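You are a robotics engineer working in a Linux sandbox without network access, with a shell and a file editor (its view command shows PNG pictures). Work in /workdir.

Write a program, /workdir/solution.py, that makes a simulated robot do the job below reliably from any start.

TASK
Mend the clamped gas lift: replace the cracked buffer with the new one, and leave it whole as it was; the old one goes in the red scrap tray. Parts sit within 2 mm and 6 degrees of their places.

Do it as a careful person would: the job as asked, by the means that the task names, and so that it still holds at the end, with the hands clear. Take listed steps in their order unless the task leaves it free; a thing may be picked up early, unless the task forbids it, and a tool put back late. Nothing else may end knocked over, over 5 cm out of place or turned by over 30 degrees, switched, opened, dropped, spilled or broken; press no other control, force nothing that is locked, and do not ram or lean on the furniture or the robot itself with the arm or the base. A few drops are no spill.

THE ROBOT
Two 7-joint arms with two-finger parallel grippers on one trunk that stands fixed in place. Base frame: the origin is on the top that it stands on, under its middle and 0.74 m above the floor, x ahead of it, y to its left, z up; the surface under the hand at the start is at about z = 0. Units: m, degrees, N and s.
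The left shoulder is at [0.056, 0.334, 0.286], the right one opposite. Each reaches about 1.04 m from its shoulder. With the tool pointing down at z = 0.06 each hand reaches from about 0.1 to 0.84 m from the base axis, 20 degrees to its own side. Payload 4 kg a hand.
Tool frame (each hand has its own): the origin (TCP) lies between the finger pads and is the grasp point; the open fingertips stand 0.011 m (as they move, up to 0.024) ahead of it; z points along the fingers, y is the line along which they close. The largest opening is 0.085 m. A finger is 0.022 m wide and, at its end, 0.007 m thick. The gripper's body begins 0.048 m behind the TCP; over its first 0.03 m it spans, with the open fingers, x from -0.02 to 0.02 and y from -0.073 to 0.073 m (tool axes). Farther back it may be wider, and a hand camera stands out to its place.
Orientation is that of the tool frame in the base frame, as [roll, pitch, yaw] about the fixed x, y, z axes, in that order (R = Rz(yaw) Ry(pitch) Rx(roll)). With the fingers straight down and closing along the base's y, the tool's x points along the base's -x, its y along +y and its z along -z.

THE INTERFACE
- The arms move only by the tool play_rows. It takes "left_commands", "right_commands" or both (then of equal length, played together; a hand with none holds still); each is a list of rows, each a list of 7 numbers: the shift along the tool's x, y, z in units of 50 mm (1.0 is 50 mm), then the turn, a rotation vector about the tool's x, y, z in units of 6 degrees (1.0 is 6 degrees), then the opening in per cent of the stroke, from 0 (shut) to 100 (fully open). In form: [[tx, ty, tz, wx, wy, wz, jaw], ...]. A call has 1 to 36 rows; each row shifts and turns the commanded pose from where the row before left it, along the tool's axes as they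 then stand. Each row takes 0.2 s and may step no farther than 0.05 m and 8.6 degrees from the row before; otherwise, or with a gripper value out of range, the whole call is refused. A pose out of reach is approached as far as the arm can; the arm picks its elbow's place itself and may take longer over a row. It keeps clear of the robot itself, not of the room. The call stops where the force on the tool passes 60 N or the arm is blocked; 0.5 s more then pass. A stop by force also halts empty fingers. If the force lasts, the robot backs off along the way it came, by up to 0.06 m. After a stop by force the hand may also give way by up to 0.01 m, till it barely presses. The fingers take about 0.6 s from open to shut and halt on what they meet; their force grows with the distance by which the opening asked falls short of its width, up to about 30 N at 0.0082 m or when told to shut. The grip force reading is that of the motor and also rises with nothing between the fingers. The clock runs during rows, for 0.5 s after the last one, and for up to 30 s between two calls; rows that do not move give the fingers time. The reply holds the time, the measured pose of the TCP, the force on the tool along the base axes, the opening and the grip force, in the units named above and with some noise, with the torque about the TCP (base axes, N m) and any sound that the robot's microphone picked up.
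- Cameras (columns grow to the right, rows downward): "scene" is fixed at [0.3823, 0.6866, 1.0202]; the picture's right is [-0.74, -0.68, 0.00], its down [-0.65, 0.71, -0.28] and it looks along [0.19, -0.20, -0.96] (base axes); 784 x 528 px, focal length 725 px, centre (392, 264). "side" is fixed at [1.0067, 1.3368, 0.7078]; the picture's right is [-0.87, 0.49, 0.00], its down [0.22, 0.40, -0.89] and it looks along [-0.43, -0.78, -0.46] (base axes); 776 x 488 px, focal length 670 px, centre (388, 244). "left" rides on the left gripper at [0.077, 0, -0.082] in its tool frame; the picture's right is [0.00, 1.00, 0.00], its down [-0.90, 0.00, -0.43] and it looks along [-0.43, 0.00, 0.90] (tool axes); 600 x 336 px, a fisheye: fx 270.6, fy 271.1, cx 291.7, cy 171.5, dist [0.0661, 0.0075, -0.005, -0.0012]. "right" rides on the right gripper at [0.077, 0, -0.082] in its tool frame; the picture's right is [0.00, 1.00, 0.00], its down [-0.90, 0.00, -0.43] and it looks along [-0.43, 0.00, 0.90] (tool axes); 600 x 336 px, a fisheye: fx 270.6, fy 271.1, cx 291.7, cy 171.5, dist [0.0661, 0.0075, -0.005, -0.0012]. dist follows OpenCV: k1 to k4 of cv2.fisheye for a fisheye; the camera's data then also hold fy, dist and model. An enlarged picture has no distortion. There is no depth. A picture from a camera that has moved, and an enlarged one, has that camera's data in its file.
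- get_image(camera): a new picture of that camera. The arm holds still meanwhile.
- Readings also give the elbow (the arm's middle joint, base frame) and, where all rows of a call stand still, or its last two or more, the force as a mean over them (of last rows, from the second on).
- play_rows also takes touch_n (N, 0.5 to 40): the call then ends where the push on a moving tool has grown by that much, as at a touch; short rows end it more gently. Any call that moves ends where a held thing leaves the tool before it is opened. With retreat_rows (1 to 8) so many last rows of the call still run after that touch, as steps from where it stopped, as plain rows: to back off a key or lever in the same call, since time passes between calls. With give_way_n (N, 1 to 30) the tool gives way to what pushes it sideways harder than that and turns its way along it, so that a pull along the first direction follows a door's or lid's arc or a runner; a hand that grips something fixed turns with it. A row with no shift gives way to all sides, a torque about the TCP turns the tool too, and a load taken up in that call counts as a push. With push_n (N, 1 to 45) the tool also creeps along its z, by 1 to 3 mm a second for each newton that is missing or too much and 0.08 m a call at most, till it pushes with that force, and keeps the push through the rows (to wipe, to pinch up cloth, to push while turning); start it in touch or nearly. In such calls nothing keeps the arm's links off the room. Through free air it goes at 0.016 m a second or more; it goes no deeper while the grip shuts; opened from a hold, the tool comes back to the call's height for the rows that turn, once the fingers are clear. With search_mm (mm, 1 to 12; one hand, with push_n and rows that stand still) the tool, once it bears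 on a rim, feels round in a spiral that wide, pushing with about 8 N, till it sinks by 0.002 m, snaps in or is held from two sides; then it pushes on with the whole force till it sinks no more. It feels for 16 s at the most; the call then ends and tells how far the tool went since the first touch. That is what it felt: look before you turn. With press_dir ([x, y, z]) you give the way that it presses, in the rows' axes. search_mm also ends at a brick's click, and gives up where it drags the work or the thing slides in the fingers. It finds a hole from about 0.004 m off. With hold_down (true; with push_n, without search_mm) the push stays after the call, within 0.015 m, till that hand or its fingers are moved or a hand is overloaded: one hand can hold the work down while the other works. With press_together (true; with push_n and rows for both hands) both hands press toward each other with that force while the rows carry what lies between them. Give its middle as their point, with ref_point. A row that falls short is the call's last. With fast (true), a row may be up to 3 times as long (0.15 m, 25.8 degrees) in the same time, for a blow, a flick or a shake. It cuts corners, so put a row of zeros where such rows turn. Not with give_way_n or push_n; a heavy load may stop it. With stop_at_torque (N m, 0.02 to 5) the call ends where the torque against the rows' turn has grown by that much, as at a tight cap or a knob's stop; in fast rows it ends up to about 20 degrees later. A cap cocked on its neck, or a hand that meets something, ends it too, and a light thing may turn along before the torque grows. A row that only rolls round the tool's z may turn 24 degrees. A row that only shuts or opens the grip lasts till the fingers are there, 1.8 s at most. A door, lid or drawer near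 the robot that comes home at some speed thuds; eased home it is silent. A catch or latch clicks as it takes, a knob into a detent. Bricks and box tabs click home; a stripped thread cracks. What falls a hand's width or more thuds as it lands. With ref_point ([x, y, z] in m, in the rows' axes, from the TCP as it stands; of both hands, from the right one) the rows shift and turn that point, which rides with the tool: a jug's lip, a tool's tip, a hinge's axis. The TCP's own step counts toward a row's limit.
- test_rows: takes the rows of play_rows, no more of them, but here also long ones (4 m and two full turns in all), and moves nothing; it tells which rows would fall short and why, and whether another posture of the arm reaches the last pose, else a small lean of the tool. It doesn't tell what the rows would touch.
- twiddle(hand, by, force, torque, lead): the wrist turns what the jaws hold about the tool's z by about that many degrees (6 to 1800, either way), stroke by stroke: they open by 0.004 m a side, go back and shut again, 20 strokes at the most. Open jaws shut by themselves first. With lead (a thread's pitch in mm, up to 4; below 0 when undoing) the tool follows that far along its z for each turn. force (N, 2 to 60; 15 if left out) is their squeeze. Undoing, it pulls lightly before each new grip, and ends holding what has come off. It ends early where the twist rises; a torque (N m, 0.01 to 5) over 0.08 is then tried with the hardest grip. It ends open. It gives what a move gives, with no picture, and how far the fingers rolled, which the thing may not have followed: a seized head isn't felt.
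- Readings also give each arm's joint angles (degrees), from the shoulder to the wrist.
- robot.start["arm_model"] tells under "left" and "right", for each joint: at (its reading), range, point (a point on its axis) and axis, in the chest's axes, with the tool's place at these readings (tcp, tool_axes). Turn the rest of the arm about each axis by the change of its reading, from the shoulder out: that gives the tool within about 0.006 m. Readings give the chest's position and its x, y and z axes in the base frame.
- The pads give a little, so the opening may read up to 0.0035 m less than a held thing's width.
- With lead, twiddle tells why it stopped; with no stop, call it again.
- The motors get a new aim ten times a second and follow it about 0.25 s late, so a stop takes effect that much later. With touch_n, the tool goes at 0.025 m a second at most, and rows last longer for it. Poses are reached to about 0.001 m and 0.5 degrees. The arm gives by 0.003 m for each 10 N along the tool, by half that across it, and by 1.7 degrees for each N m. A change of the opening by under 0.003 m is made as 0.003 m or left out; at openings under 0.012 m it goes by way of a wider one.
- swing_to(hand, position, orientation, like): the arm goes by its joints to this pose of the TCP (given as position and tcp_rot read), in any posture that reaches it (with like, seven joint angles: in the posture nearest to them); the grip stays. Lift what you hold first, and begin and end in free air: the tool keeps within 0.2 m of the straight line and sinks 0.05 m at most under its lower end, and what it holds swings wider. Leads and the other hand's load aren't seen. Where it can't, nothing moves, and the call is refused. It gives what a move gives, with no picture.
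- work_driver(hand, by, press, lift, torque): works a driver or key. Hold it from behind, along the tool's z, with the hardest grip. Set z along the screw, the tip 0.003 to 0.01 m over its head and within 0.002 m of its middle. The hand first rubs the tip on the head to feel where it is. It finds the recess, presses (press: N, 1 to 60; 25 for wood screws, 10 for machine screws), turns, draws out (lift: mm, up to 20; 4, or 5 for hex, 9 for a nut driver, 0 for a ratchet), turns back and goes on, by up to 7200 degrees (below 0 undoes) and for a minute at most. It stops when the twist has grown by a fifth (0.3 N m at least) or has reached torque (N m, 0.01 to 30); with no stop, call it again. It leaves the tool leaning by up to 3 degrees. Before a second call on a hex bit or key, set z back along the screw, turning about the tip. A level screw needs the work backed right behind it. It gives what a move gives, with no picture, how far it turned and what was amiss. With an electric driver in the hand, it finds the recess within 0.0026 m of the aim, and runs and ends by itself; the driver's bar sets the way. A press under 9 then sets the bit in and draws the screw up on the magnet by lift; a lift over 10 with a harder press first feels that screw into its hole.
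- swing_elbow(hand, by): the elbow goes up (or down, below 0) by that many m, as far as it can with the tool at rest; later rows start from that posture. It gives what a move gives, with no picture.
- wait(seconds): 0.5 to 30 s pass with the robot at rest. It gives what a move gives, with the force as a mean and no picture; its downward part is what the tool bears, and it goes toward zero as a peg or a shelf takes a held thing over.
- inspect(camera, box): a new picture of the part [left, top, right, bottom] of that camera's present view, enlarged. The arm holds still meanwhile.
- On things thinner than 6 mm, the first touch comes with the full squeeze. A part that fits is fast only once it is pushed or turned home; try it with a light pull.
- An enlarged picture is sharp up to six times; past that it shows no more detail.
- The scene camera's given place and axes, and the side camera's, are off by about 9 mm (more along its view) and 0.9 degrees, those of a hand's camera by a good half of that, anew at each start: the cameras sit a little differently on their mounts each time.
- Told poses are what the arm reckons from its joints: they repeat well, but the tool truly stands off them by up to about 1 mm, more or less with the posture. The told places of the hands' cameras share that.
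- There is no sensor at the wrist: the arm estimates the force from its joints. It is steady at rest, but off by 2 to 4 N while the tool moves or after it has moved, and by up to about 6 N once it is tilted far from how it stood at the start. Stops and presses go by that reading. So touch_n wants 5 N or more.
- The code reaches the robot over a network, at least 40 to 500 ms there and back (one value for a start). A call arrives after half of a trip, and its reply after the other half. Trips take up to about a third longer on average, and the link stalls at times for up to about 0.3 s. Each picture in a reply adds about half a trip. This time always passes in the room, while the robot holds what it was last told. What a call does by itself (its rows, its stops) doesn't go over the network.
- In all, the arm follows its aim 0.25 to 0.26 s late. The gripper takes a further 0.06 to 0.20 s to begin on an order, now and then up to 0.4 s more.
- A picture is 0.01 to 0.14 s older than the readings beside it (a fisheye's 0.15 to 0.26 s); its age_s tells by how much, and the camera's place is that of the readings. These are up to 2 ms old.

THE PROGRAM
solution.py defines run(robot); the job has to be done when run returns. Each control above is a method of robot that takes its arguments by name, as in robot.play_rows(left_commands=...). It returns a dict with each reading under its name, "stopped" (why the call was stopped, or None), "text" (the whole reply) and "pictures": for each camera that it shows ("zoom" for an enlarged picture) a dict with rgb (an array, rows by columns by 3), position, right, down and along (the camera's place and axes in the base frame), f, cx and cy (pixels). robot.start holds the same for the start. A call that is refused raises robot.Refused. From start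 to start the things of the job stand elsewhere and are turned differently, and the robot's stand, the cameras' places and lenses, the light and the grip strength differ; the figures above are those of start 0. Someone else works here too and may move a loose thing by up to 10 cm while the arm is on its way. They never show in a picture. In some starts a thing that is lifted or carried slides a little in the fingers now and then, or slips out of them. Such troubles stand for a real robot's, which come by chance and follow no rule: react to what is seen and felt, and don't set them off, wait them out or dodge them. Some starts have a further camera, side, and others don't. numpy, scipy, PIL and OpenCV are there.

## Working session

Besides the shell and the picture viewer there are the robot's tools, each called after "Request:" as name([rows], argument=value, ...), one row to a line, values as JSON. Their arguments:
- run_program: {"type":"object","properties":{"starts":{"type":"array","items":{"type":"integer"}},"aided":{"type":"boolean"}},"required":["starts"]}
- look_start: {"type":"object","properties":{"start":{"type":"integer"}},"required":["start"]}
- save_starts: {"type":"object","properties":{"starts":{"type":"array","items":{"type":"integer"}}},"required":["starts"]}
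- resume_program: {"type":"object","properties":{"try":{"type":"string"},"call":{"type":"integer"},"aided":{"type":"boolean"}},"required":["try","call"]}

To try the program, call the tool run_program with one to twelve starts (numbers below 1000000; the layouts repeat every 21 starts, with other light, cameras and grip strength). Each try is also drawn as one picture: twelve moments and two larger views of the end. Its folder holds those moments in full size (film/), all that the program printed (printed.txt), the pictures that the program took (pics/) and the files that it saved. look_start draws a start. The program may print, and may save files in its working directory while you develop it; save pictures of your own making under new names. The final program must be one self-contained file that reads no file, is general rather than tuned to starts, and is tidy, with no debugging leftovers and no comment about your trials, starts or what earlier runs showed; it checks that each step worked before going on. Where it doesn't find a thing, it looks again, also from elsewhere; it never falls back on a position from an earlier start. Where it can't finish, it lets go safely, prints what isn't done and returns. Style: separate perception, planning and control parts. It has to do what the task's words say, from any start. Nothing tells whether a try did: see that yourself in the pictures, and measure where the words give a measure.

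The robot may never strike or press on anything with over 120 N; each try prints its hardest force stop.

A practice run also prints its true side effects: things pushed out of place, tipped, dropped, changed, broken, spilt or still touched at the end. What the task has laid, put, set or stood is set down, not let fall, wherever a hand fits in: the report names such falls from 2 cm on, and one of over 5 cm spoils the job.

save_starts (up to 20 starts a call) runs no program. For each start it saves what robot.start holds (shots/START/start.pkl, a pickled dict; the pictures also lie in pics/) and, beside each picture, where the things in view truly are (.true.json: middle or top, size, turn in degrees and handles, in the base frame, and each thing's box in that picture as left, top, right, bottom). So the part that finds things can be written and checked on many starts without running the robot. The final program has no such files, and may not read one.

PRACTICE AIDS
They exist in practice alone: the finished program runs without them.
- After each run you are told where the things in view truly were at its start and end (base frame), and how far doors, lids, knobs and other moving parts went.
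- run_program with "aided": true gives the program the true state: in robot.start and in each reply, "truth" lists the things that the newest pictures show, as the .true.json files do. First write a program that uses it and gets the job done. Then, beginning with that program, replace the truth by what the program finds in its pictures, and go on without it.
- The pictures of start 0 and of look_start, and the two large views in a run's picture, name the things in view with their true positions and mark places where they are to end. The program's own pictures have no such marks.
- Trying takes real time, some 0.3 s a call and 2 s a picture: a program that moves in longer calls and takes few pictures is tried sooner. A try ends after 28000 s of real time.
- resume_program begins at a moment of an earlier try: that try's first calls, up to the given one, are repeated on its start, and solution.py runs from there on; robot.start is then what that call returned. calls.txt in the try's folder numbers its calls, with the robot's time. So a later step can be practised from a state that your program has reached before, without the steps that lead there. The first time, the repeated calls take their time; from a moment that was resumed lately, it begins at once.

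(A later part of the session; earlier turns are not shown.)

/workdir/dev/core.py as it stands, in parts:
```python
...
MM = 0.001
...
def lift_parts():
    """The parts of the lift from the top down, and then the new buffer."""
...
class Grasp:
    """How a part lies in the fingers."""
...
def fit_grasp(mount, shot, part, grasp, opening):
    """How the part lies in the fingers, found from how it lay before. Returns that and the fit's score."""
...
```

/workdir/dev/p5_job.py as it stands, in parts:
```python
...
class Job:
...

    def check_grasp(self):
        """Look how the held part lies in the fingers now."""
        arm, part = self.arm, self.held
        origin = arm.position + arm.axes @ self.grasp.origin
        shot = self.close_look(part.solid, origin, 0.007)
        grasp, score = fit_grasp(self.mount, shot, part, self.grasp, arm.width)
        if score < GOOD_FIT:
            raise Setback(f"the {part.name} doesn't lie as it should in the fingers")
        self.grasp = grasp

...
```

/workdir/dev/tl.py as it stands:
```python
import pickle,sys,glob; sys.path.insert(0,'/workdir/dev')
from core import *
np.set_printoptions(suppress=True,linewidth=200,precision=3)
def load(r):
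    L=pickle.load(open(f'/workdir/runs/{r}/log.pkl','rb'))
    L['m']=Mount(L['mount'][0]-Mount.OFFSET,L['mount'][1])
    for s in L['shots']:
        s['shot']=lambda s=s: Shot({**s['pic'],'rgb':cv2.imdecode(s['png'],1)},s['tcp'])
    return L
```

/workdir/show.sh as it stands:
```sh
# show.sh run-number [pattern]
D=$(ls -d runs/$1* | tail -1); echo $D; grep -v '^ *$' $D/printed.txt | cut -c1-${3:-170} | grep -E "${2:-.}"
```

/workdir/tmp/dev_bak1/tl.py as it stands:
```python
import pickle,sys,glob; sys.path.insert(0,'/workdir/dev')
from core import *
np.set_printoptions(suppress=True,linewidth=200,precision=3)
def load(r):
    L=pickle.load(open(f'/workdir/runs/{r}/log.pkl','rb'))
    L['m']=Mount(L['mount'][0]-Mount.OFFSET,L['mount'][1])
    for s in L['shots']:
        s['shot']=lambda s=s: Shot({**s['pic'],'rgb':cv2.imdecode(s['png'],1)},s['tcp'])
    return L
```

View /workdir/tmp/a.png

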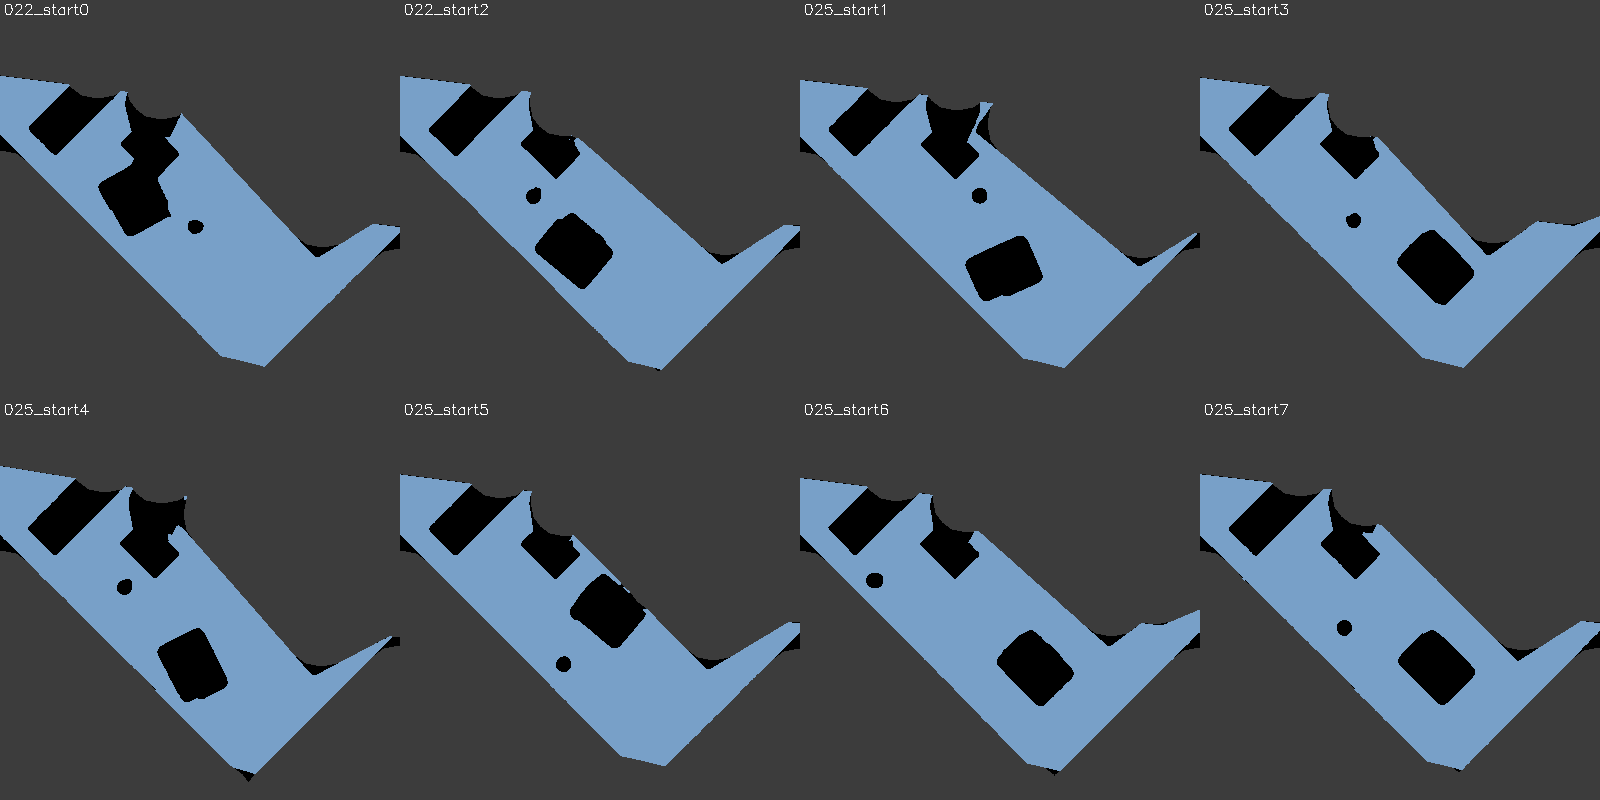

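Request:
run_program(starts=[1,4,5,7,8,9], aided=true)

```text
start 1: the program ran to its end; ended at 633 s after 399 calls; force stops 0; side effects: none; picture: runs/030_start1/film.png
truly, at the start (base frame, m): new buffer middle [0.617, 0.452, 0.008], turned -166.0 degrees; outer sleeve middle [0.708, 0.508, 0.094], turned -135.0 degrees; copper washer middle [0.708, 0.508, 0.153], turned -135.0 degrees; retaining cap middle [0.708, 0.508, 0.163], turned -135.0 degrees; scrap tray top [0.47, 0.406, 0.004], turned 114.0 degrees; red scrap tray middle [0.47, 0.406, 0.013], turned 114.0 degrees
truly, at the end (base frame, m): new buffer middle [0.708, 0.508, 0.123], turned -164.0 degrees; outer sleeve middle [0.708, 0.509, 0.094], turned -142.0 degrees; copper washer middle [0.708, 0.509, 0.153], turned 105.0 degrees; retaining cap middle [0.708, 0.508, 0.163], turned 135.0 degrees; cracked buffer middle [0.47, 0.404, 0.012], turned 86.0 degrees; scrap tray top [0.47, 0.406, 0.004], turned 114.0 degrees; red scrap tray middle [0.47, 0.406, 0.013], turned 114.0 degrees; leaflet middle [0.684, 0.235, 0.133], turned -130.0 degrees

start 4: the program ran to its end; ended at 577 s after 307 calls; force stops 0; side effects: none; picture: runs/030_start4/film.png
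truly, at the start (base frame, m): new buffer middle [0.596, 0.522, 0.008], turned 144.0 degrees; outer sleeve middle [0.673, 0.473, 0.094], turned -135.0 degrees; copper washer middle [0.673, 0.473, 0.153], turned -135.0 degrees; retaining cap middle [0.673, 0.473, 0.163], turned -135.0 degrees; scrap tray top [0.438, 0.391, 0.004], turned -153.0 degrees; red scrap tray middle [0.438, 0.391, 0.013], turned -153.0 degrees; leaflet middle [0.641, 0.214, 0.133], turned -139.0 degrees
truly, at the end (base frame, m): new buffer middle [0.672, 0.473, 0.123], turned -131.0 degrees; outer sleeve middle [0.672, 0.473, 0.094], turned -136.0 degrees; copper washer middle [0.673, 0.473, 0.153], turned -130.0 degrees; retaining cap middle [0.673, 0.473, 0.163], turned -122.0 degrees; cracked buffer middle [0.438, 0.39, 0.012], turned 161.0 degrees; scrap tray top [0.438, 0.391, 0.004], turned -153.0 degrees; red scrap tray middle [0.438, 0.391, 0.013], turned -153.0 degrees; leaflet middle [0.641, 0.214, 0.133], turned -139.0 degrees

start 5: the program ran to its end; ended at 427 s after 186 calls; force stops 0; side effects: none; picture: runs/030_start5/film.png
truly, at the start (base frame, m): new buffer middle [0.48, 0.482, 0.008], turned 168.0 degrees; outer sleeve middle [0.708, 0.508, 0.094], turned -135.0 degrees; copper washer middle [0.708, 0.508, 0.153], turned -135.0 degrees; retaining cap middle [0.708, 0.508, 0.163], turned -135.0 degrees; scrap tray top [0.582, 0.401, 0.004], turned -130.0 degrees; red scrap tray middle [0.582, 0.401, 0.013], turned -130.0 degrees
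truly, at the end (base frame, m): new buffer middle [0.48, 0.482, 0.008], turned 168.0 degrees; bearing race middle [0.424, 0.374, 0.002], turned 139.0 degrees; ball cage middle [0.609, 0.584, 0.003], turned -127.0 degrees; bearing race middle [0.466, 0.417, 0.002], turned 161.0 degrees; outer sleeve middle [0.419, 0.255, 0.058], turned -163.0 degrees; copper washer middle [0.49, 0.314, 0.001], turned 137.0 degrees; retaining cap middle [0.569, 0.538, 0.007], turned 141.0 degrees; cracked buffer middle [0.581, 0.4, 0.012], turned -157.0 degrees; scrap tray top [0.582, 0.401, 0.004], turned -130.0 degrees; red scrap tray middle [0.582, 0.401, 0.013], turned -130.0 degrees; leaflet middle [0.686, 0.275, 0.133], turned -135.0 degrees

start 7: the program ran to its end; ended at 501 s after 319 calls; force stops 0; side effects: none; picture: runs/030_start7/film.png
truly, at the start (base frame, m): new buffer middle [0.55, 0.52, 0.008], turned -170.0 degrees; outer sleeve middle [0.708, 0.508, 0.094], turned -135.0 degrees; copper washer middle [0.708, 0.508, 0.153], turned -135.0 degrees; retaining cap middle [0.708, 0.508, 0.163], turned -135.0 degrees; scrap tray top [0.475, 0.346, 0.004], turned -135.0 degrees; red scrap tray middle [0.475, 0.346, 0.013], turned -135.0 degrees
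truly, at the end (base frame, m): new buffer middle [0.708, 0.509, 0.123], turned -100.0 degrees; outer sleeve middle [0.708, 0.508, 0.094], turned -136.0 degrees; copper washer middle [0.708, 0.508, 0.153], turned -165.0 degrees; retaining cap middle [0.708, 0.508, 0.163], turned -120.0 degrees; cracked buffer middle [0.476, 0.344, 0.012], turned -149.0 degrees; scrap tray top [0.475, 0.346, 0.004], turned -135.0 degrees; red scrap tray middle [0.475, 0.346, 0.013], turned -135.0 degrees; leaflet middle [0.701, 0.256, 0.133], turned -135.0 degrees

start 8: the program ran to its end; ended at 582 s after 315 calls; force stops 0; side effects: none; picture: runs/030_start8/film.png
truly, at the start (base frame, m): new buffer middle [0.604, 0.38, 0.008], turned 131.0 degrees; outer sleeve middle [0.708, 0.508, 0.094], turned -135.0 degrees; copper washer middle [0.708, 0.508, 0.153], turned -135.0 degrees; retaining cap middle [0.708, 0.508, 0.163], turned -135.0 degrees; scrap tray top [0.513, 0.479, 0.004], turned 55.0 degrees; red scrap tray middle [0.513, 0.479, 0.013], turned 55.0 degrees; leaflet middle [0.744, 0.269, 0.133], turned -134.0 degrees
truly, at the end (base frame, m): new buffer middle [0.708, 0.508, 0.123], turned -161.0 degrees; outer sleeve middle [0.708, 0.508, 0.094], turned -139.0 degrees; copper washer middle [0.708, 0.509, 0.153], turned -133.0 degrees; retaining cap middle [0.708, 0.508, 0.163], turned 179.0 degrees; cracked buffer middle [0.514, 0.479, 0.012], turned -147.0 degrees; scrap tray top [0.513, 0.479, 0.004], turned 55.0 degrees; red scrap tray middle [0.513, 0.479, 0.013], turned 55.0 degrees; leaflet middle [0.744, 0.269, 0.133], turned -134.0 degrees

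start 9: the program ran to its end; ended at 485 s after 318 calls; force stops 0; side effects: none; picture: runs/030_start9/film.png
truly, at the start (base frame, m): new buffer middle [0.656, 0.594, 0.008], turned 96.0 degrees; outer sleeve middle [0.708, 0.508, 0.094], turned -135.0 degrees; copper washer middle [0.708, 0.508, 0.153], turned -135.0 degrees; retaining cap middle [0.708, 0.508, 0.163], turned -135.0 degrees; scrap tray top [0.475, 0.346, 0.004], turned -135.0 degrees; red scrap tray middle [0.475, 0.346, 0.013], turned -135.0 degrees
truly, at the end (base frame, m): new buffer middle [0.708, 0.509, 0.123], turned 88.0 degrees; outer sleeve middle [0.708, 0.508, 0.094], turned -138.0 degrees; copper washer middle [0.708, 0.509, 0.153], turned -133.0 degrees; retaining cap middle [0.708, 0.508, 0.163], turned -121.0 degrees; cracked buffer middle [0.475, 0.342, 0.012], turned -164.0 degrees; scrap tray top [0.475, 0.346, 0.004], turned -135.0 degrees; red scrap tray middle [0.475, 0.346, 0.013], turned -135.0 degrees; leaflet middle [0.741, 0.304, 0.133], turned -138.0 degrees
```

```bash
cd /workdir; for s in 1 4 5 7 8 9; do sh show.sh 030_start$s 'SETBACK|RECOV|REFUS|stopped|False|calls|Stop|could|heard' 200; done; sh show.sh 030_start5 . | tail -40
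```

```text
runs/030_start1
[34]    ! play_rows heard: pop p [702.7 510.2 228.5] F [0.9, 2.8, 0.4] w 0.0177 q [ -53   51  -59   73   32   50 -159]
[106]    ! play_rows stopped in row 5 (left hand): the held thing left the tool; the commanded pose is now the measured one p [708.6 508.1 183.1] F [-0.1, 0.5, -1.0] w 0.0231 q [ -11   58   15   35  -
[106] SETBACK in move : it left the fingers p [708.6 508.1 183.1] aim [708.6 508.1 183.1] w 0.0231 q [ -11   58   15   35  -12   88 -153]
[106] RECOVER lower race
[163]   ledge False 0.5 F [-1.7, 0.4, 7.4] settle 
[172]   ledge False 1.9 F [-3.4, -1.1, 10.9] settle 
[183]   ledge False 2.3 F [-5.5, 0.8, 10.4] settle 
[190]   ledge False -0.1 F [-2.2, 1.4, 7.1] settle [ 0.4  0.3 -0.1]/2
[199]   ledge False 2.2 F [-6.0, -0.6, 9.9] settle 
[200] SETBACK in put_on : the new buffer doesn't go on the rod p [709.8 507.4 205.9] aim [709.4 507.2 207. ] w 0.0219 q [ -12   57   16   32  -14   90 -153]
[200] RECOVER new buffer
[227]   ledge False 0.0 F [-2.7, 1.5, 6.3] settle 
[282]    ! play_rows stopped in row 7 (left hand): the held thing left the tool; the commanded pose is now the measured one p [707.4 508.  157.9] F [0.2, 0.9, 2.6] w 0.0204 q [ -11   59   17   39  -14
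[282] SETBACK in move : it left the fingers p [707.4 508.  157.9] aim [707.4 508.  157.9] w 0.0204 q [ -11   59   17   39  -14   84 -152]
[282] RECOVER ball cage
[345]    ! play_rows stopped in row 4 (left hand): the held thing left the tool; the commanded pose is now the measured one p [593.2 384.3  23.7] F [0.6, 1.6, 1.8] w 0.026 q [   3   50   15   88  -16 
[390]    ! play_rows heard: snap p [708.4 508.2 193.2] F [-7.5, -0.3, 25.8] w 0.0 q [ -10   58   21   35  -18   88 -151]
calls 399 pics 71 cpu 27 real 759
runs/030_start4
[34]    ! play_rows heard: pop p [667.8 475.2 229.3] F [0.3, -1.0, -2.6] w 0.0177 q [ -54   45  -56   83   25   44 -155]
[214]    ! play_rows stopped in row 2 (left hand): the held thing left the tool; the commanded pose is now the measured one p [671.1 473.2 197.7] F [0.8, 0.9, 2.0] w 0.0229 q [  -9   50   12   50   -9
[214] SETBACK in move : it left the fingers p [671.1 473.2 197.7] aim [671.1 473.2 197.7] w 0.0229 q [  -9   50   12   50   -9   81 -153]
[214] RECOVER upper race
[298]    ! play_rows heard: snap p [673.2 472.6 193.8] F [-6.1, -0.7, 23.7] w 0.0 q [  -7   49   16   52  -13   79 -151]
calls 307 pics 60 cpu 16 real 633
runs/030_start5
[34]    ! play_rows heard: pop p [703.6 510.3 228.7] F [-0.8, 0.5, -1.7] w 0.0176 q [ -53   51  -59   72   32   51 -158]
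[139] SETBACK in fetch : the new buffer isn't where it was p [479.  480.9  67.8] aim [479.4 481.5  67.6] w 0.0336 q [-38  40 -27 104  26  42  44]
[139] RECOVER new buffer
[148] SETBACK in fetch : the new buffer isn't where it was p [479.4 480.4  66.9] aim [479.6 481.   67.6] w 0.0336 q [-44  43 -38 104  36  45  35]
[148] RECOVER new buffer
[157] SETBACK in fetch : the new buffer isn't where it was p [479.1 480.9  67.3] aim [479.4 481.   67.6] w 0.0336 q [-45  44 -38 104  36  46  35]
[157] RECOVER new buffer
[166] SETBACK in fetch : the new buffer isn't where it was p [478.9 480.9  67.6] aim [479.5 480.9  67.6] w 0.0336 q [-45  43 -38 104  37  45  35]
[166] RECOVER new buffer
[175] SETBACK in fetch : the new buffer isn't where it was p [479.6 480.8  67.7] aim [479.6 481.   67.6] w 0.0336 q [-45  44 -39 104  37  46  35]
[175] RECOVER new buffer
[184] SETBACK in fetch : the new buffer isn't where it was p [478.9 480.6  67.8] aim [479.6 480.9  67.6] w 0.0336 q [-45  43 -38 104  37  46  35]
Stopped: new buffer: the new buffer isn't where it was. Not done: fit the new buffer; fit the lower race; fit the ball cage; fit the upper race; fit the sleeve; fit the copper washer; fit the cap; pre
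calls 186 pics 41 cpu 12 real 401
runs/030_start7
[34]    ! play_rows heard: pop p [702.4 510.3 228.9] F [0.5, 1.9, -2.8] w 0.0177 q [ -53   51  -60   73   32   50 -158]
[199]    ! play_rows stopped in row 5 (left hand): the held thing left the tool; the commanded pose is now the measured one p [706.2 509.3 162.5] F [1.1, 1.9, -1.8] w 0.0201 q [  -6   60   32   39  -2
[199] SETBACK in move : it left the fingers p [706.2 509.3 162.5] aim [706.2 509.3 162.5] w 0.0201 q [  -6   60   32   39  -27   86 -147]
[199] RECOVER ball cage
[310]    ! play_rows heard: snap p [707.9 508.3 193.3] F [-5.8, 0.1, 20.1] w 0.0 q [  -7   59   32   34  -26   91 -149]
calls 319 pics 60 cpu 16 real 560
runs/030_start8
[36]    ! play_rows heard: pop p [702.8 509.8 229.4] F [-0.6, -0.4, 0.5] w 0.0176 q [ -53   52  -60   72   33   51 -159]
[175]    ! play_rows stopped in row 8 (left hand): the held thing left the tool; the commanded pose is now the measured one p [706.5 507.9 153.1] F [-0.4, -0.1, 1.3] w 0.0236 q [ -11   59   16   39  -
[175] SETBACK in move : it left the fingers p [706.5 507.9 153.1] aim [706.5 507.9 153.1] w 0.0236 q [ -11   59   16   39  -14   83 -152]
[175] RECOVER lower race
[197]    ! play_rows stopped in row 6 (left hand): the held thing left the tool; the commanded pose is now the measured one p [706.7 507.5 162.5] F [-1.0, 0.5, 1.1] w 0.02 q [ -10   58   18   39  -15 
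[197] SETBACK in move : it left the fingers p [706.7 507.5 162.5] aim [706.7 507.5 162.5] w 0.02 q [ -10   58   18   39  -15   84 -151]
[197] RECOVER ball cage
[306]    ! play_rows heard: snap p [707.8 508.8 193.8] F [-7.5, -2.3, 24.2] w 0.0 q [  -9   58   23   35  -19   88 -151]
calls 315 pics 60 cpu 16 real 642
runs/030_start9
[34]    ! play_rows heard: pop p [703.  510.6 228.6] F [-1.7, 0.6, 0.5] w 0.0177 q [ -53   51  -59   73   32   50 -158]
[309]    ! play_rows heard: snap p [707.5 508.9 193.3] F [-6.9, 0.2, 25.5] w 0.0 q [  -5   59   39   36  -32   90 -146]
calls 318 pics 60 cpu 17 real 562
[93]   seat lower race True [0.  0.3] 0.52
[101]   set [610.2 584.1   0.2] yaw 2 lean 0 room 12 q [ -16   55   18   68  -17   60 -147]
[106] grip lower race w 24.8 ask 23.1 g 18.0 z 154.0 settle [-0.4 -0.2 -0.4]/2
[108]   seat cracked buffer True [0. 0.] 0.45
[116]   set [424.2 374.1   0.2] yaw -91 lean 0 room 12 q [-10  32  -4 121   4  27 -86]
[121] grip cracked buffer w 23.6 ask 0.0 g 32.3 z 143.7 settle [-0.9 -0.  -0.3]/2
[124]   tray [582.2 400.1   0.2] 50 0.68
[129]   set [582.2 400.1   4.2] yaw -30 lean 0 room 12 q [  -2   45    9   88   -9   48 -135]
[132]   tray [582.2 400.1   0.2] 50 0.63
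[133]   intray True [580.  399.9   4.2] 0.58
[136]   seen new buffer [478.2 480.1   0.2] -> [479.4 481.5   0.2] [0.68] [0.3, -1.37, 0.08] | 478,480:1.20 486,320:0.46 566,536:0.38 462,418:0.37
[139]   seen new buffer [479.4 481.5   0.2] -> None [0.69] [0.29, -1.12, 0.09] | yaw -228 lean 0 room 11
[139] SETBACK in fetch : the new buffer isn't where it was p [479.  480.9  67.8] aim [479.4 481.5  67.6] w 0.0336 q [-38  40 -27 104  26  42  44]
[139] RECOVER new buffer
[142]    ! swing_to p [479.7 481.4 265. ] F [0.0, -0.2, -0.6] w 0.0336 q [ -14   21    9   89   -3   71 -154]
[145]   seen new buffer [479.4 481.5   0.2] -> [479.6 481.    0.2] [0.68] [0.3, -1.38, 0.02] | 478,480:1.19 486,320:0.43 566,536:0.36 464,418:0.36
[148]   seen new buffer [479.6 481.    0.2] -> None [0.69] [0.29, -1.13, 0.09] | yaw -228 lean 0 room 11
[148] SETBACK in fetch : the new buffer isn't where it was p [479.4 480.4  66.9] aim [479.6 481.   67.6] w 0.0336 q [-44  43 -38 104  36  45  35]
[148] RECOVER new buffer
[151]    ! swing_to p [479.6 481.4 264.6] F [-1.2, 0.8, 0.3] w 0.0336 q [ -16   21    6   89   -3   71 -154]
[154]   seen new buffer [479.6 481.    0.2] -> [479.4 481.    0.2] [0.68] [0.3, -1.38, 0.0] | 478,480:1.20 486,320:0.44 566,536:0.37 462,418:0.37
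[157]   seen new buffer [479.4 481.    0.2] -> None [0.69] [0.29, -1.12, 0.09] | yaw -228 lean 0 room 11
[157] SETBACK in fetch : the new buffer isn't where it was p [479.1 480.9  67.3] aim [479.4 481.   67.6] w 0.0336 q [-45  44 -38 104  36  46  35]
[157] RECOVER new buffer
[160]    ! swing_to p [479.2 481.1 265.5] F [-1.5, -0.1, 1.1] w 0.0336 q [ -15   21    7   89   -3   71 -154]
[163]   seen new buffer [479.4 481.    0.2] -> [479.5 480.9   0.2] [0.68] [0.3, -1.36, 0.13] | 478,480:1.20 486,320:0.45 566,536:0.37 462,418:0.37
[166]   seen new buffer [479.5 480.9   0.2] -> None [0.69] [0.29, -1.12, 0.17] | yaw -228 lean 0 room 11
[166] SETBACK in fetch : the new buffer isn't where it was p [478.9 480.9  67.6] aim [479.5 480.9  67.6] w 0.0336 q [-45  43 -38 104  37  45  35]
[166] RECOVER new buffer
[169]    ! swing_to p [479.6 481.1 264.9] F [-2.0, 0.9, -0.5] w 0.0336 q [ -14   21    8   89   -3   70 -154]
[172]   seen new buffer [479.5 480.9   0.2] -> [479.6 481.    0.2] [0.68] [0.3, -1.36, 0.21] | 478,480:1.20 486,320:0.43 566,536:0.37 462,418:0.36
[175]   seen new buffer [479.6 481.    0.2] -> None [0.69] [0.29, -1.13, 0.07] | yaw -228 lean 0 room 12
[175] SETBACK in fetch : the new buffer isn't where it was p [479.6 480.8  67.7] aim [479.6 481.   67.6] w 0.0336 q [-45  44 -39 104  37  46  35]
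[175] RECOVER new buffer
[178]    ! swing_to p [479.4 481.3 265. ] F [-0.5, -0.1, 0.1] w 0.0336 q [ -15   21    7   89   -3   71 -154]
[181]   seen new buffer [479.6 481.    0.2] -> [479.6 480.9   0.2] [0.68] [0.3, -1.37, 0.02] | 478,480:1.19 486,320:0.44 566,536:0.37 464,418:0.37
[184]   seen new buffer [479.6 480.9   0.2] -> None [0.69] [0.29, -1.11, 0.11] | yaw -228 lean 0 room 12
[184] SETBACK in fetch : the new buffer isn't where it was p [478.9 480.6  67.8] aim [479.6 480.9  67.6] w 0.0336 q [-45  43 -38 104  37  46  35]
Stopped: new buffer: the new buffer isn't where it was. Not done: fit the new buffer; fit the lower race; fit the ball cage; fit the upper race; fit the sleeve; fit the c
calls 186 pics 41 cpu 12 real 401
```

```bash
cd /workdir; sh show.sh 030_start1 . 190 | sed -n '22,100p'; for s in 4 5 7 8 9; do sh show.sh 030_start$s 'grip ' 200 | grep -E 'race|cage|washer' | cut -d' ' -f1,3-12 | tr '\n' '|'; echo; done
```

```text
[106]    ! play_rows stopped in row 5 (left hand): the held thing left the tool; the commanded pose is now the measured one p [708.6 508.1 183.1] F [-0.1, 0.5, -1.0] w 0.0231 q [ -11   58   
[106] SETBACK in move : it left the fingers p [708.6 508.1 183.1] aim [708.6 508.1 183.1] w 0.0231 q [ -11   58   15   35  -12   88 -153]
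[106] RECOVER lower race
[106]   seated dz [ 0.5  0.1 29.5] F [-0.1, 0.5, -1.0]
[110]   seat lower race True [ 0.4 -0.4] 0.47
[115] grip lower race w 23.1 ask 20.1 g 17.8 z 153.5 settle [-0.7  0.3 -0.1]/2
[117]   seat cracked buffer True [0.1 0. ] 0.41
[125]   set [664.1 638.2   0.3] yaw 5 lean 0 room 12 q [ -22   65   17   44  -16   72 -150]
[132] grip cracked buffer w 23.6 ask 0.0 g 36.7 z 143.3 settle [ 0.5 -0.8  0.6]/4
[135]   tray [470.1 404.2   0.3] 110 0.68
[140]   set [470.1 404.2   4.3] yaw -147 lean 0 room 12 q [-18  35 -12 111  12  35 -34]
[143]   tray [470.1 404.2   0.3] 110 0.65
[144]   intray True [469.1 403.4   4.3] 0.56
[147]   seen new buffer [616.1 450.2   0.3] -> [616.6 451.6   0.3] [0.66] [0.3, -1.34, 0.14] | 616,450:1.14 590,388:0.46 600,580:0.44 568,536:0.36
[150]   seen new buffer [616.6 451.6   0.3] -> [617.4 452.    0.3] [0.63] [0.3, -1.39, 0.1] | yaw -10 lean 0 room 10
[153] grip new buffer w 17.7 ask 0.0 g 36.7 z 28.6 settle 
[157]   grasp [-0.   0.  27.9] -> [ 0.7  0.  27.2] lean 0.0->0.0 score 0.48 w 17.7
[161]   ledge True -4.7 F [-1.8, 0.4, 1.6] settle [-0.5 -0.2 -0.6]/2
[163]   ledge False 0.5 F [-1.7, 0.4, 7.4] settle 
[166]   grasp [ 0.7  0.  27.2] -> [ 1.6  0.  26. ] lean 0.0->0.4 score 0.45 w 21.9
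[170]   ledge True -4.9 F [0.3, 1.2, 0.8] settle [-0.4 -0.2 -0.2]/2
[172]   ledge False 1.9 F [-3.4, -1.1, 10.9] settle 
[175]   grasp [ 1.6  0.  26. ] -> [ 1.5  0.  26.1] lean 0.4->0.4 score 0.46 w 21.9
[181]   ledge True -5.4 F [-1.8, 1.3, 1.8] settle [0.2 0.  0.2]/4
[183]   ledge False 2.3 F [-5.5, 0.8, 10.4] settle 
[186]   grasp [ 1.5  0.  26.1] -> [ 1.7  0.  25.9] lean 0.4->0.7 score 0.45 w 21.9
[190]   ledge False -0.1 F [-2.2, 1.4, 7.1] settle [ 0.4  0.3 -0.1]/2
[193]   grasp [ 1.7  0.  25.9] -> [ 1.7  0.  25.9] lean 0.7->0.7 score 0.45 w 21.9
[197]   ledge True -5.9 F [-2.1, 2.0, 0.3] settle [0.  0.1 0.3]/2
[199]   ledge False 2.2 F [-6.0, -0.6, 9.9] settle 
[200] SETBACK in put_on : the new buffer doesn't go on the rod p [709.8 507.4 205.9] aim [709.4 507.2 207. ] w 0.0219 q [ -12   57   16   32  -14   90 -153]
[200] RECOVER new buffer
[207]   set [604.1 446.2   0.3] yaw -70 lean 1 room 12 q [-12  48   2  81  -2  51 -95]
[211]   seen new buffer [604.1 446.2   0.3] -> [603.7 444.3   0.3] [0.66] [0.3, -1.34, 0.17] | 602,444:1.18 588,388:0.47 600,580:0.44 566,536:0.37
[214]   seen new buffer [603.7 444.3   0.3] -> [604.9 444.7   0.3] [0.64] [0.3, -1.4, 0.06] | yaw -71 lean 0 room 12
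[217] grip new buffer w 17.7 ask 0.0 g 37.0 z 28.4 settle 
[221]   grasp [-0.5  0.  27.6] -> [ 0.2  0.  27.1] lean 0.0->0.0 score 0.48 w 17.7
[225]   ledge True -5.3 F [-1.1, 0.1, 1.0] settle [-0.3  0.5 -0.4]/2
[227]   ledge False 0.0 F [-2.7, 1.5, 6.3] settle 
[230]   grasp [ 0.2  0.  27.1] -> [ 1.1  0.  25.9] lean 0.0->0.4 score 0.45 w 21.9
[234]   ledge True -5.2 F [0.6, 0.4, -1.4] settle [-0.   0.  -0.3]/2
[237]   seated dz [-1.   0.4  1.8] F [-3.2, 2.5, 6.7]
[241]   seat new buffer True [0.3 0.4] 0.54
[244]   seen lower race [664.1 638.2   0.3] -> [663.4 637.8   0.3] [0.57] [0.14, -0.2, -0.21] | 556,480:0.92 602,584:0.90 662,636:0.79 746,732:0.44
[247]   seen lower race [663.4 637.8   0.3] -> [664.4 638.6   0.3] [0.59] [0.15, -0.24, -0.19] | yaw 5 lean 0 room 12
[251] grip lower race w 23.1 ask 20.1 g 16.8 z 24.0 settle 
[255]   grasp [ 0.4  0.  22.7] -> [ 1.   0.  24.1] lean 0.0->0.0 score 0.52 w 23.1
[259]   ledge True -3.2 F [0.0, 0.9, -0.9] settle [ 0.3  0.1 -0. ]/2
[260]   seated dz [ 0.2 -0.4 -0.1] F [0.6, 1.9, 3.5]
[264]   seat lower race True [-0.2 -0.1] 0.50
[267]   seen ball cage [604.1 584.2   0.3] -> [603.3 584.4   0.3] [0.72] [0.38, -1.06, -0.46] | 602,584:0.52 590,384:0.51 568,536:0.38 556,482:0.38
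[270]   seen ball cage [603.3 584.4   0.3] -> [604.5 585.    0.3] [0.67] [0.4, -1.16, -0.27] | yaw -87 lean 0 room 12
[273] grip ball cage w 21.6 ask 20.1 g 17.2 z 24.0 settle 
[277]   grasp [-0.6 -0.  22.9] -> [-1.4  0.  24.3] lean 0.0->0.0 score 0.72 w 21.6
[281]   ledge True -3.6 F [2.1, 1.5, -1.6] settle [-0.1 -0.6  0.3]/2
[282]    ! play_rows stopped in row 7 (left hand): the held thing left the tool; the commanded pose is now the measured one p [707.4 508.  157.9] F [0.2, 0.9, 2.6] w 0.0204 q [ -11   59   17
[282] SETBACK in move : it left the fingers p [707.4 508.  157.9] aim [707.4 508.  157.9] w 0.0204 q [ -11   59   17   39  -14   84 -152]
[282] RECOVER ball cage
[286]   seat ball cage True [-0.1 -0.1] 0.51
[289]   seen upper race [556.1 482.2   0.3] -> [555.9 482.5   0.3] [0.58] [0.14, -0.2, -0.14] | 554,482:0.85 568,538:0.37 590,384:0.37 660,496:0.32
[292]   seen upper race [555.9 482.5   0.3] -> [557.2 482.8   0.3] [0.59] [0.15, -0.22, -0.14] | yaw -110 lean 0 room 12
[295] grip upper race w 24.8 ask 23.1 g 17.8 z 23.7 settle 
[299]   grasp [-0.3  0.  22.8] -> [-1.3  0.  23.6] lean 0.0->0.0 score 0.58 w 24.8
[303]   ledge True -2.5 F [0.3, -0.3, 0.8] settle [-0.2 -0.3  0.1]/2
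[304]   seated dz [ 0.4  0.  -0. ] F [-0.4, 0.9, 2.6]
[308]   seat upper race True [0.  0.1] 0.49
[311]   seen sleeve [496.1 266.2   0.3] -> [495.8 266.2   0.3] [0.44, 0.44] [0.15, -0.2, -1.21] | 500,262:1.14 616,434:0.34 558,234:0.26 642,460:0.25
[314]   seen sleeve [495.8 266.2   0.3] -> [495.8 266.4   0.3] [0.48] [0.16, -0.21, -1.03] | yaw -31 lean 15 room 12
[317] grip sleeve w 48.5 ask 0.0 g 37.3 z 106.7 settle 
[321]   grasp [ 26.9  -0.  103. ] -> [ 26.9   0.  102.9] lean 15.0->15.7 score 0.50 w 48.5
[325]   ledge True -5.0 F [1.6, 2.9, -2.5] settle [-0.2  0.   0.1]/2
[332]   seated dz [ 0.7  0.4 -0.2] F [0.9, 4.7, -2.5]
[336]   seat sleeve True [-0.   0.8] 0.39
[339]   seen copper washer [592.1 386.2   0.3] -> [591.1 384.9   0.3] [0.71] [0.65, -0.65, -0.65] | 590,384:1.05 568,540:0.39 712,694:0.32 718,550:0.30
[342]   seen copper washer [591.1 384.9   0.3] -> [592.3 385.4   0.3] [0.65] [0.65, -0.66, -0.62] | yaw -17 lean 0 room 12
[345]    ! play_rows stopped in row 4 (left hand): the held thing left the tool; the commanded pose is now the measured one p [593.2 384.3  23.7] F [0.6, 1.6, 1.8] w 0.026 q [   3   50   15 
[346] grip copper washer w 25.7 ask 23.0 g 17.0 z 23.7 settle 
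[350]   grasp [-0.  -0.  22.4] -> [ 0.5  0.  23.8] lean 0.0->0.0 score 0.60 w 25.7
[354]   ledge True -4.4 F [-1.2, 1.1, 0.3] settle [-0.1 -0.5  0.5]/2
[49] copper washer w 27.6 ask 26.0 g 20.6 z 174.1|[74] upper race w 24.7 ask 23.1 g 41.3 z 162.1|[89] ball cage w 21.6 ask 20.1 g 21.2 z 160.1|[104] lower race w 24.7 ask 23.1 g 20.7 z 154.3|[164] lower race w 24.7 ask 23.1 g 19.9 z 24.7|[186] ball cage w 21.6 ask 20.1 g 40.7 z 24.6|[208] upper race w 24.4 ask 23.1 g 41.6 z 24.6|[255] copper washer w 27.3 ask 26.0 g 8.6 z 24.0|
[49] copper washer w 27.6 ask 26.0 g 17.9 z 173.7|[74] upper race w 24.8 ask 23.1 g 17.4 z 161.8|[91] ball cage w 22.0 ask 20.1 g 17.5 z 159.5|[106] lower race w 24.8 ask 23.1 g 18.0 z 154.0|
[49] copper washer w 27.5 ask 26.0 g 18.5 z 173.8|[74] upper race w 24.8 ask 23.1 g 18.6 z 161.7|[91] ball cage w 21.8 ask 20.1 g 18.1 z 159.4|[106] lower race w 24.8 ask 23.1 g 18.2 z 154.7|[168] lower race w 24.8 ask 23.1 g 19.0 z 23.8|[190] ball cage w 21.8 ask 20.1 g 19.8 z 23.9|[214] upper race w 24.8 ask 23.1 g 19.3 z 23.8|[265] copper washer w 25.8 ask 23.0 g 19.2 z 23.8|
[51] copper washer w 27.6 ask 26.0 g 19.7 z 173.7|[76] upper race w 24.8 ask 23.1 g 20.3 z 162.1|[91] ball cage w 21.6 ask 20.1 g 20.4 z 159.7|[106] lower race w 24.8 ask 23.1 g 20.4 z 153.9|[166] lower race w 24.8 ask 23.1 g 19.9 z 24.3|[188] ball cage w 21.6 ask 20.1 g 19.9 z 24.4|[210] upper race w 24.8 ask 23.1 g 19.5 z 24.5|[260] copper washer w 27.6 ask 26.0 g 20.5 z 24.1|
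[49] copper washer w 27.6 ask 26.0 g 17.8 z 174.1|[76] upper race w 24.8 ask 23.1 g 17.5 z 161.8|[93] ball cage w 21.6 ask 20.1 g 18.4 z 159.5|[108] lower race w 24.8 ask 23.1 g 17.0 z 153.4|[168] lower race w 24.4 ask 23.1 g 16.8 z 23.7|[190] ball cage w 21.6 ask 20.1 g 17.3 z 24.1|[215] upper race w 23.2 ask 20.1 g 16.4 z 24.1|[265] copper washer w 27.6 ask 26.0 g 17.9 z 23.9|
```

```bash
cd /workdir; for r in 022_start0 022_start2 025_start3 025_start5 025_start6 025_start7 030_start4 030_start7 030_start8 030_start9; do sh show.sh $r . 150 | grep -A5 'grip new buffer' | grep -E 'grasp|ledge|seated' | tr '\n' '|' | tr -s ' '; echo; done
cat > dev/t7.py <<'EOF'
from tl import *
ims=[]
for r in sys.argv[1:]:
    L=load(r)
    for s in L['shots']:
        if 'check_grasp' in s['why'] and s['held']=='new buffer':
            im=cv2.resize(s['shot']().picture['rgb'],(400,400))[...,::-1].copy(); cv2.putText(im,'%s %d w%.1f'%(r,s['n'],s['w']*1000),(3,14),0,0.5,(255,255,255)); ims.append(im)
ims=ims[:2]+ims[5:]
while len(ims)%4: ims.append(ims[0]*0)
cv2.imwrite('/workdir/tmp/a.png',np.vstack([np.hstack(ims[i:i+4]) for i in range(0,len(ims),4)]))
EOF
cd dev; python3 t7.py 030_start1 030_start4 030_start7 030_start8 030_start9
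```

```text
[150] grasp [ 0. -0. 27.8] -> [-0.5 0. 28.5] lean 0.0->-0.8 score 0.61 w 19.9|[154] ledge True -5.7 F [-0.4, 1.8, -2.6] settle [ 0.1 0.1 -0.9]/2|[157] seated dz [ 0.7 0.3 -0.7] F [-0.3, 0.9, 1.4]|
[143] grasp [-0.2 0. 27.9] -> [-0.4 0. 28.5] lean 0.0->-0.3 score 0.60 w 18.7|[147] ledge True -4.6 F [1.9, 2.1, 0.4] settle [ 0.1 -0. 0.2]/2|[150] seated dz [-0.2 0.1 -0.6] F [0.6, -0.9, 4.2]|
[140] grasp [ 0.2 0. 28. ] -> [-0.8 0. 29.1] lean 0.0->-0.4 score 0.60 w 19.2|[146] ledge True -5.3 F [-0.9, -1.2, 0.5] settle [ 0. -0.1 0.5]/4|[149] seated dz [ 0.4 0.2 -0.8] F [0.9, 1.2, 2.4]|
[139] grasp [ 0.1 0. 27.8] -> [-0.7 0. 28.7] lean 0.0->-0.3 score 0.63 w 19.2|[143] ledge True -5.3 F [-1.3, 0.6, 0.8] settle [-0.3 0.1 0.2]/2|[146] seated dz [ 0.1 0. -1. ] F [-3.0, 0.3, 4.0]|
[152] grasp [-0.4 -0. 28. ] -> [-1.2 -0. 30.1] lean 0.0->-0.7 score 0.63 w 19.4|[156] ledge True -5.1 F [-0.2, 0.3, 0.7] settle [-0.2 -0.2 0.2]/2|[159] seated dz [ 0.8 -0.3 -1.5] F [2.8, -1.4, 1.3]|
[140] grasp [ 0.4 -0. 28.3] -> [ 0.1 0. 28.9] lean 0.0->-0.3 score 0.60 w 18.7|[144] ledge True -5.0 F [0.9, 2.7, -2.6] settle [ 0.1 -0.1 -0.3]/2|[147] seated dz [ 0.4 0. -0.6] F [0.6, 2.0, 2.0]|
[144] grasp [ 0.6 -0. 29. ] -> [-0. 0. 30.4] lean 0.0->-0.3 score 0.56 w 17.9|[148] ledge True -5.0 F [-0.2, 1.9, 1.8] settle [ 0.2 0.5 -0.2]/2|[151] seated dz [ 0.2 -0.2 -1. ] F [0.3, 0.9, 3.7]|
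[148] grasp [-0. 0. 28.5] -> [-0.9 0. 29.5] lean 0.0->-0.3 score 0.60 w 18.7|[152] ledge True -4.2 F [2.2, -0.7, -2.2] settle [ 0.5 -0.4 -1.5]/2|[155] seated dz [ 0.4 0.3 -0.6] F [3.2, 0.0, 0.0]|
[146] grasp [-0. -0. 28.2] -> [ 0.1 -0. 28.4] lean 0.0->0.0 score 0.54 w 18.4|[150] ledge True -4.9 F [0.3, -0.2, -0.8] settle [ 0. -0. -0.6]/2|[153] seated dz [-0.1 -0.1 0.2] F [0.9, -1.6, 4.3]|
[148] grasp [-0.1 -0. 28.1] -> [-0.1 0. 29.2] lean 0.0->-0.8 score 0.62 w 19.6|[152] ledge True -5.3 F [-1.8, 1.5, 1.7] settle [-0.1 0.1 0.1]/2|[155] seated dz [ 0.1 0.3 -0.7] F [-3.5, 0.3, 5.1]|
```

View /workdir/tmp/a.png

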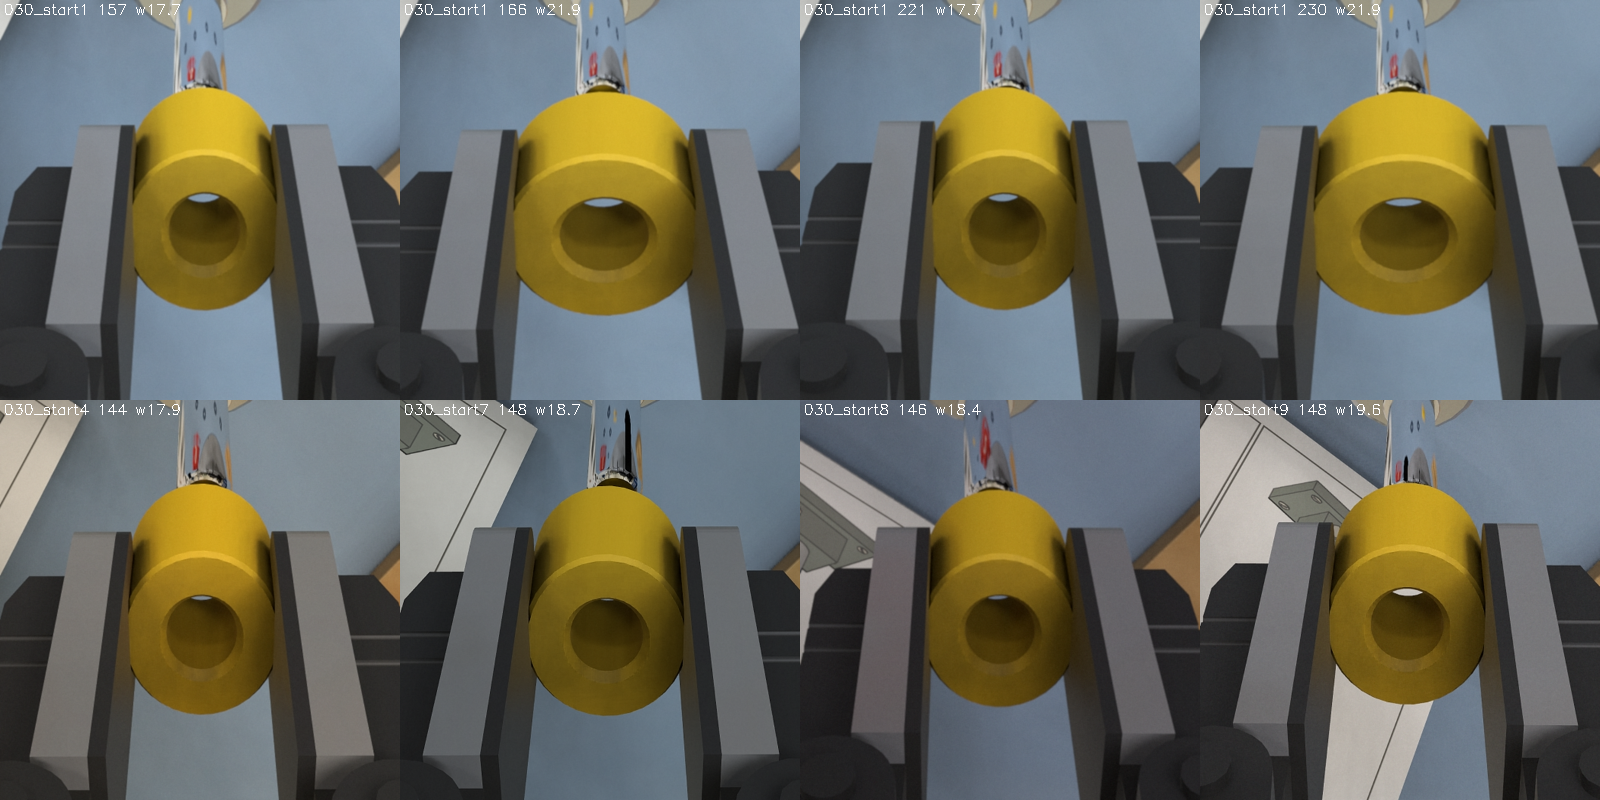

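```bash
cd /workdir/dev; cat > t8.py <<'EOF'
from tl import *
import core
np.set_printoptions(precision=1)
part=lift_parts()[-1]
for r in sys.argv[1:]:
    L=load(r); g0=None
    for s in L['shots']:
        if 'check_grasp' in s['why'] and s['held']=='new buffer':
            g=Grasp(*s['grasp']); shot=s['shot'](); out=[]
            for extra in (0,0.6,1.2,1.8,2.4):
                gg,sc=fit_grasp(L['m'],shot,part,g,s['w']+extra*MM); out.append('%.2f(%.1f,%.1f,%.1f)'%(sc,gg.origin[0]*1e3,gg.origin[2]*1e3,gg.lean))
            print(r,s['n'],'w%.1f'%(s['w']*1e3),(g.origin*1e3)[[0,2]],*out)
EOF
python3 t8.py 030_start1 030_start4 030_start7 030_start8 030_start9 025_start6 025_start3 022_start0
```

```text
030_start1 157 w17.7 [-0.  27.9] 0.48(0.7,27.2,0.0) 0.51(0.1,27.9,-0.3) 0.55(-0.4,28.6,-0.3) 0.53(-1.3,29.7,-0.4) 0.48(-2.1,30.7,-0.7)
030_start1 166 w21.9 [ 0.7 27.2] 0.45(1.6,26.0,0.4) 0.49(0.5,27.1,-0.3) 0.50(0.5,27.2,0.0) 0.54(-0.4,28.3,-0.3) 0.53(-1.2,29.4,-0.4)
030_start1 175 w21.9 [ 1.6 26. ] 0.46(1.5,26.1,0.4) 0.49(0.4,27.4,-0.3) 0.50(0.2,27.7,0.0) 0.54(-0.2,28.2,0.0) 0.52(-1.2,29.4,-0.3)
030_start1 186 w21.9 [ 1.5 26.1] 0.45(1.7,25.9,0.7) 0.49(0.5,27.3,0.0) 0.50(0.3,27.6,0.0) 0.55(-0.2,28.2,0.0) 0.52(-0.8,29.0,0.1)
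030_start1 193 w21.9 [ 1.7 25.9] 0.45(1.7,25.9,0.7) 0.49(0.5,27.3,-0.1) 0.50(0.5,27.3,0.0) 0.54(-0.2,28.2,0.0) 0.53(-1.1,29.3,-0.1)
030_start1 221 w17.7 [-0.5 27.6] 0.48(0.2,27.1,0.0) 0.51(-0.4,27.8,0.0) 0.54(-0.9,28.5,0.0) 0.53(-1.5,29.3,0.0) 0.48(-2.4,30.4,-0.4)
030_start1 230 w21.9 [ 0.2 27.1] 0.45(1.1,25.9,0.4) 0.49(0.1,27.0,0.0) 0.50(0.0,27.1,0.0) 0.54(-0.7,28.1,0.0) 0.52(-1.5,29.1,0.0)
030_start4 144 w17.9 [ 0.6 29. ] 0.56(-0.0,30.4,-0.3) 0.55(-0.8,31.3,-0.4) 0.51(-1.1,31.6,-0.4) 0.48(-9.3,39.2,-7.7) 0.47(-12.5,41.9,-10.5)
030_start7 148 w18.7 [-0.  28.5] 0.60(-0.9,29.5,-0.3) 0.58(-2.0,30.8,-0.7) 0.52(-6.1,34.5,-3.8) 0.52(-9.4,37.6,-6.5) 0.51(-12.0,40.0,-8.3)
030_start8 146 w18.4 [-0.  28.2] 0.54(0.1,28.4,0.0) 0.54(-1.1,29.7,-0.4) 0.51(-2.0,30.8,-0.7) 0.44(-2.3,31.2,-0.4) 0.46(-10.7,39.0,-7.6)
030_start9 148 w19.6 [-0.1 28.1] 0.62(-0.1,29.2,-0.8) 0.57(-1.1,30.3,-1.2) 0.54(-5.7,34.7,-5.2) 0.53(-8.9,37.8,-8.0) 0.51(-11.6,40.4,-10.2)
025_start6 152 w19.4 [-0.4 28. ] 0.63(-1.2,30.1,-0.7) 0.55(-3.9,32.8,-2.7) 0.54(-7.1,35.9,-5.5) 0.51(-9.6,38.4,-7.3) 0.48(-13.3,41.8,-10.9)
025_start3 140 w19.2 [ 0.2 28. ] 0.60(-0.8,29.1,-0.4) 0.55(-4.6,32.8,-3.7) 0.54(-6.8,35.0,-5.2) 0.52(-9.9,38.0,-8.0) 0.50(-12.9,40.7,-10.8)
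022_start0 150 w19.9 [ 0.  27.8] 0.61(-0.5,28.5,-0.8) 0.54(-2.3,30.3,-1.8) 0.53(-5.4,33.1,-4.4) 0.51(-7.8,35.2,-6.5) 0.50(-10.6,37.7,-8.8)
```

```bash
cd /workdir; cat runs/0{22,25,30}_*/printed.txt | python3 -c "
import sys,re,numpy as np,collections
D=collections.defaultdict(list)
for l in sys.stdin:
    m=re.search(r'seen (.+?) \[.*?-> (\[.*?\]|None) \[([\d., ]+)\] \[(.*?)\]',l)
    if m:
        sc=float(m[3].split(',')[0])
        if sc>0.4: D[m[1].replace('upper ','').replace('lower ','')].append([sc]+[float(x) for x in m[4].split(',')])
for k,v in D.items():
    v=np.array(v); print(k,len(v),'mean',v.mean(0).round(2),'min',v.min(0),'max',v.max(0))
"
```

```text
new buffer 38 mean [ 0.67  0.3  -1.34  0.08] min [ 0.63  0.29 -1.46 -0.08] max [ 0.69  0.32 -1.11  0.27]
race 56 mean [ 0.6   0.15 -0.21 -0.13] min [ 0.56  0.1  -0.24 -0.42] max [ 0.72  0.16 -0.1   0.57]
ball cage 25 mean [ 0.71  0.39 -1.14 -0.38] min [ 0.66  0.34 -1.22 -0.59] max [ 0.74  0.41 -1.06 -0.19]
sleeve 22 mean [ 0.48  0.16 -0.21 -1.28] min [ 0.41  0.14 -0.23 -1.52] max [ 0.54  0.17 -0.17 -1.03]
copper washer 45 mean [ 0.69  0.66 -0.66 -0.7 ] min [ 0.62  0.63 -0.7  -0.88] max [ 0.73  0.67 -0.57 -0.53]
cap 18 mean [ 0.65  0.95 -0.19 -0.93] min [ 0.6   0.9  -0.22 -1.14] max [ 0.69  1.02 -0.17 -0.72]
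```

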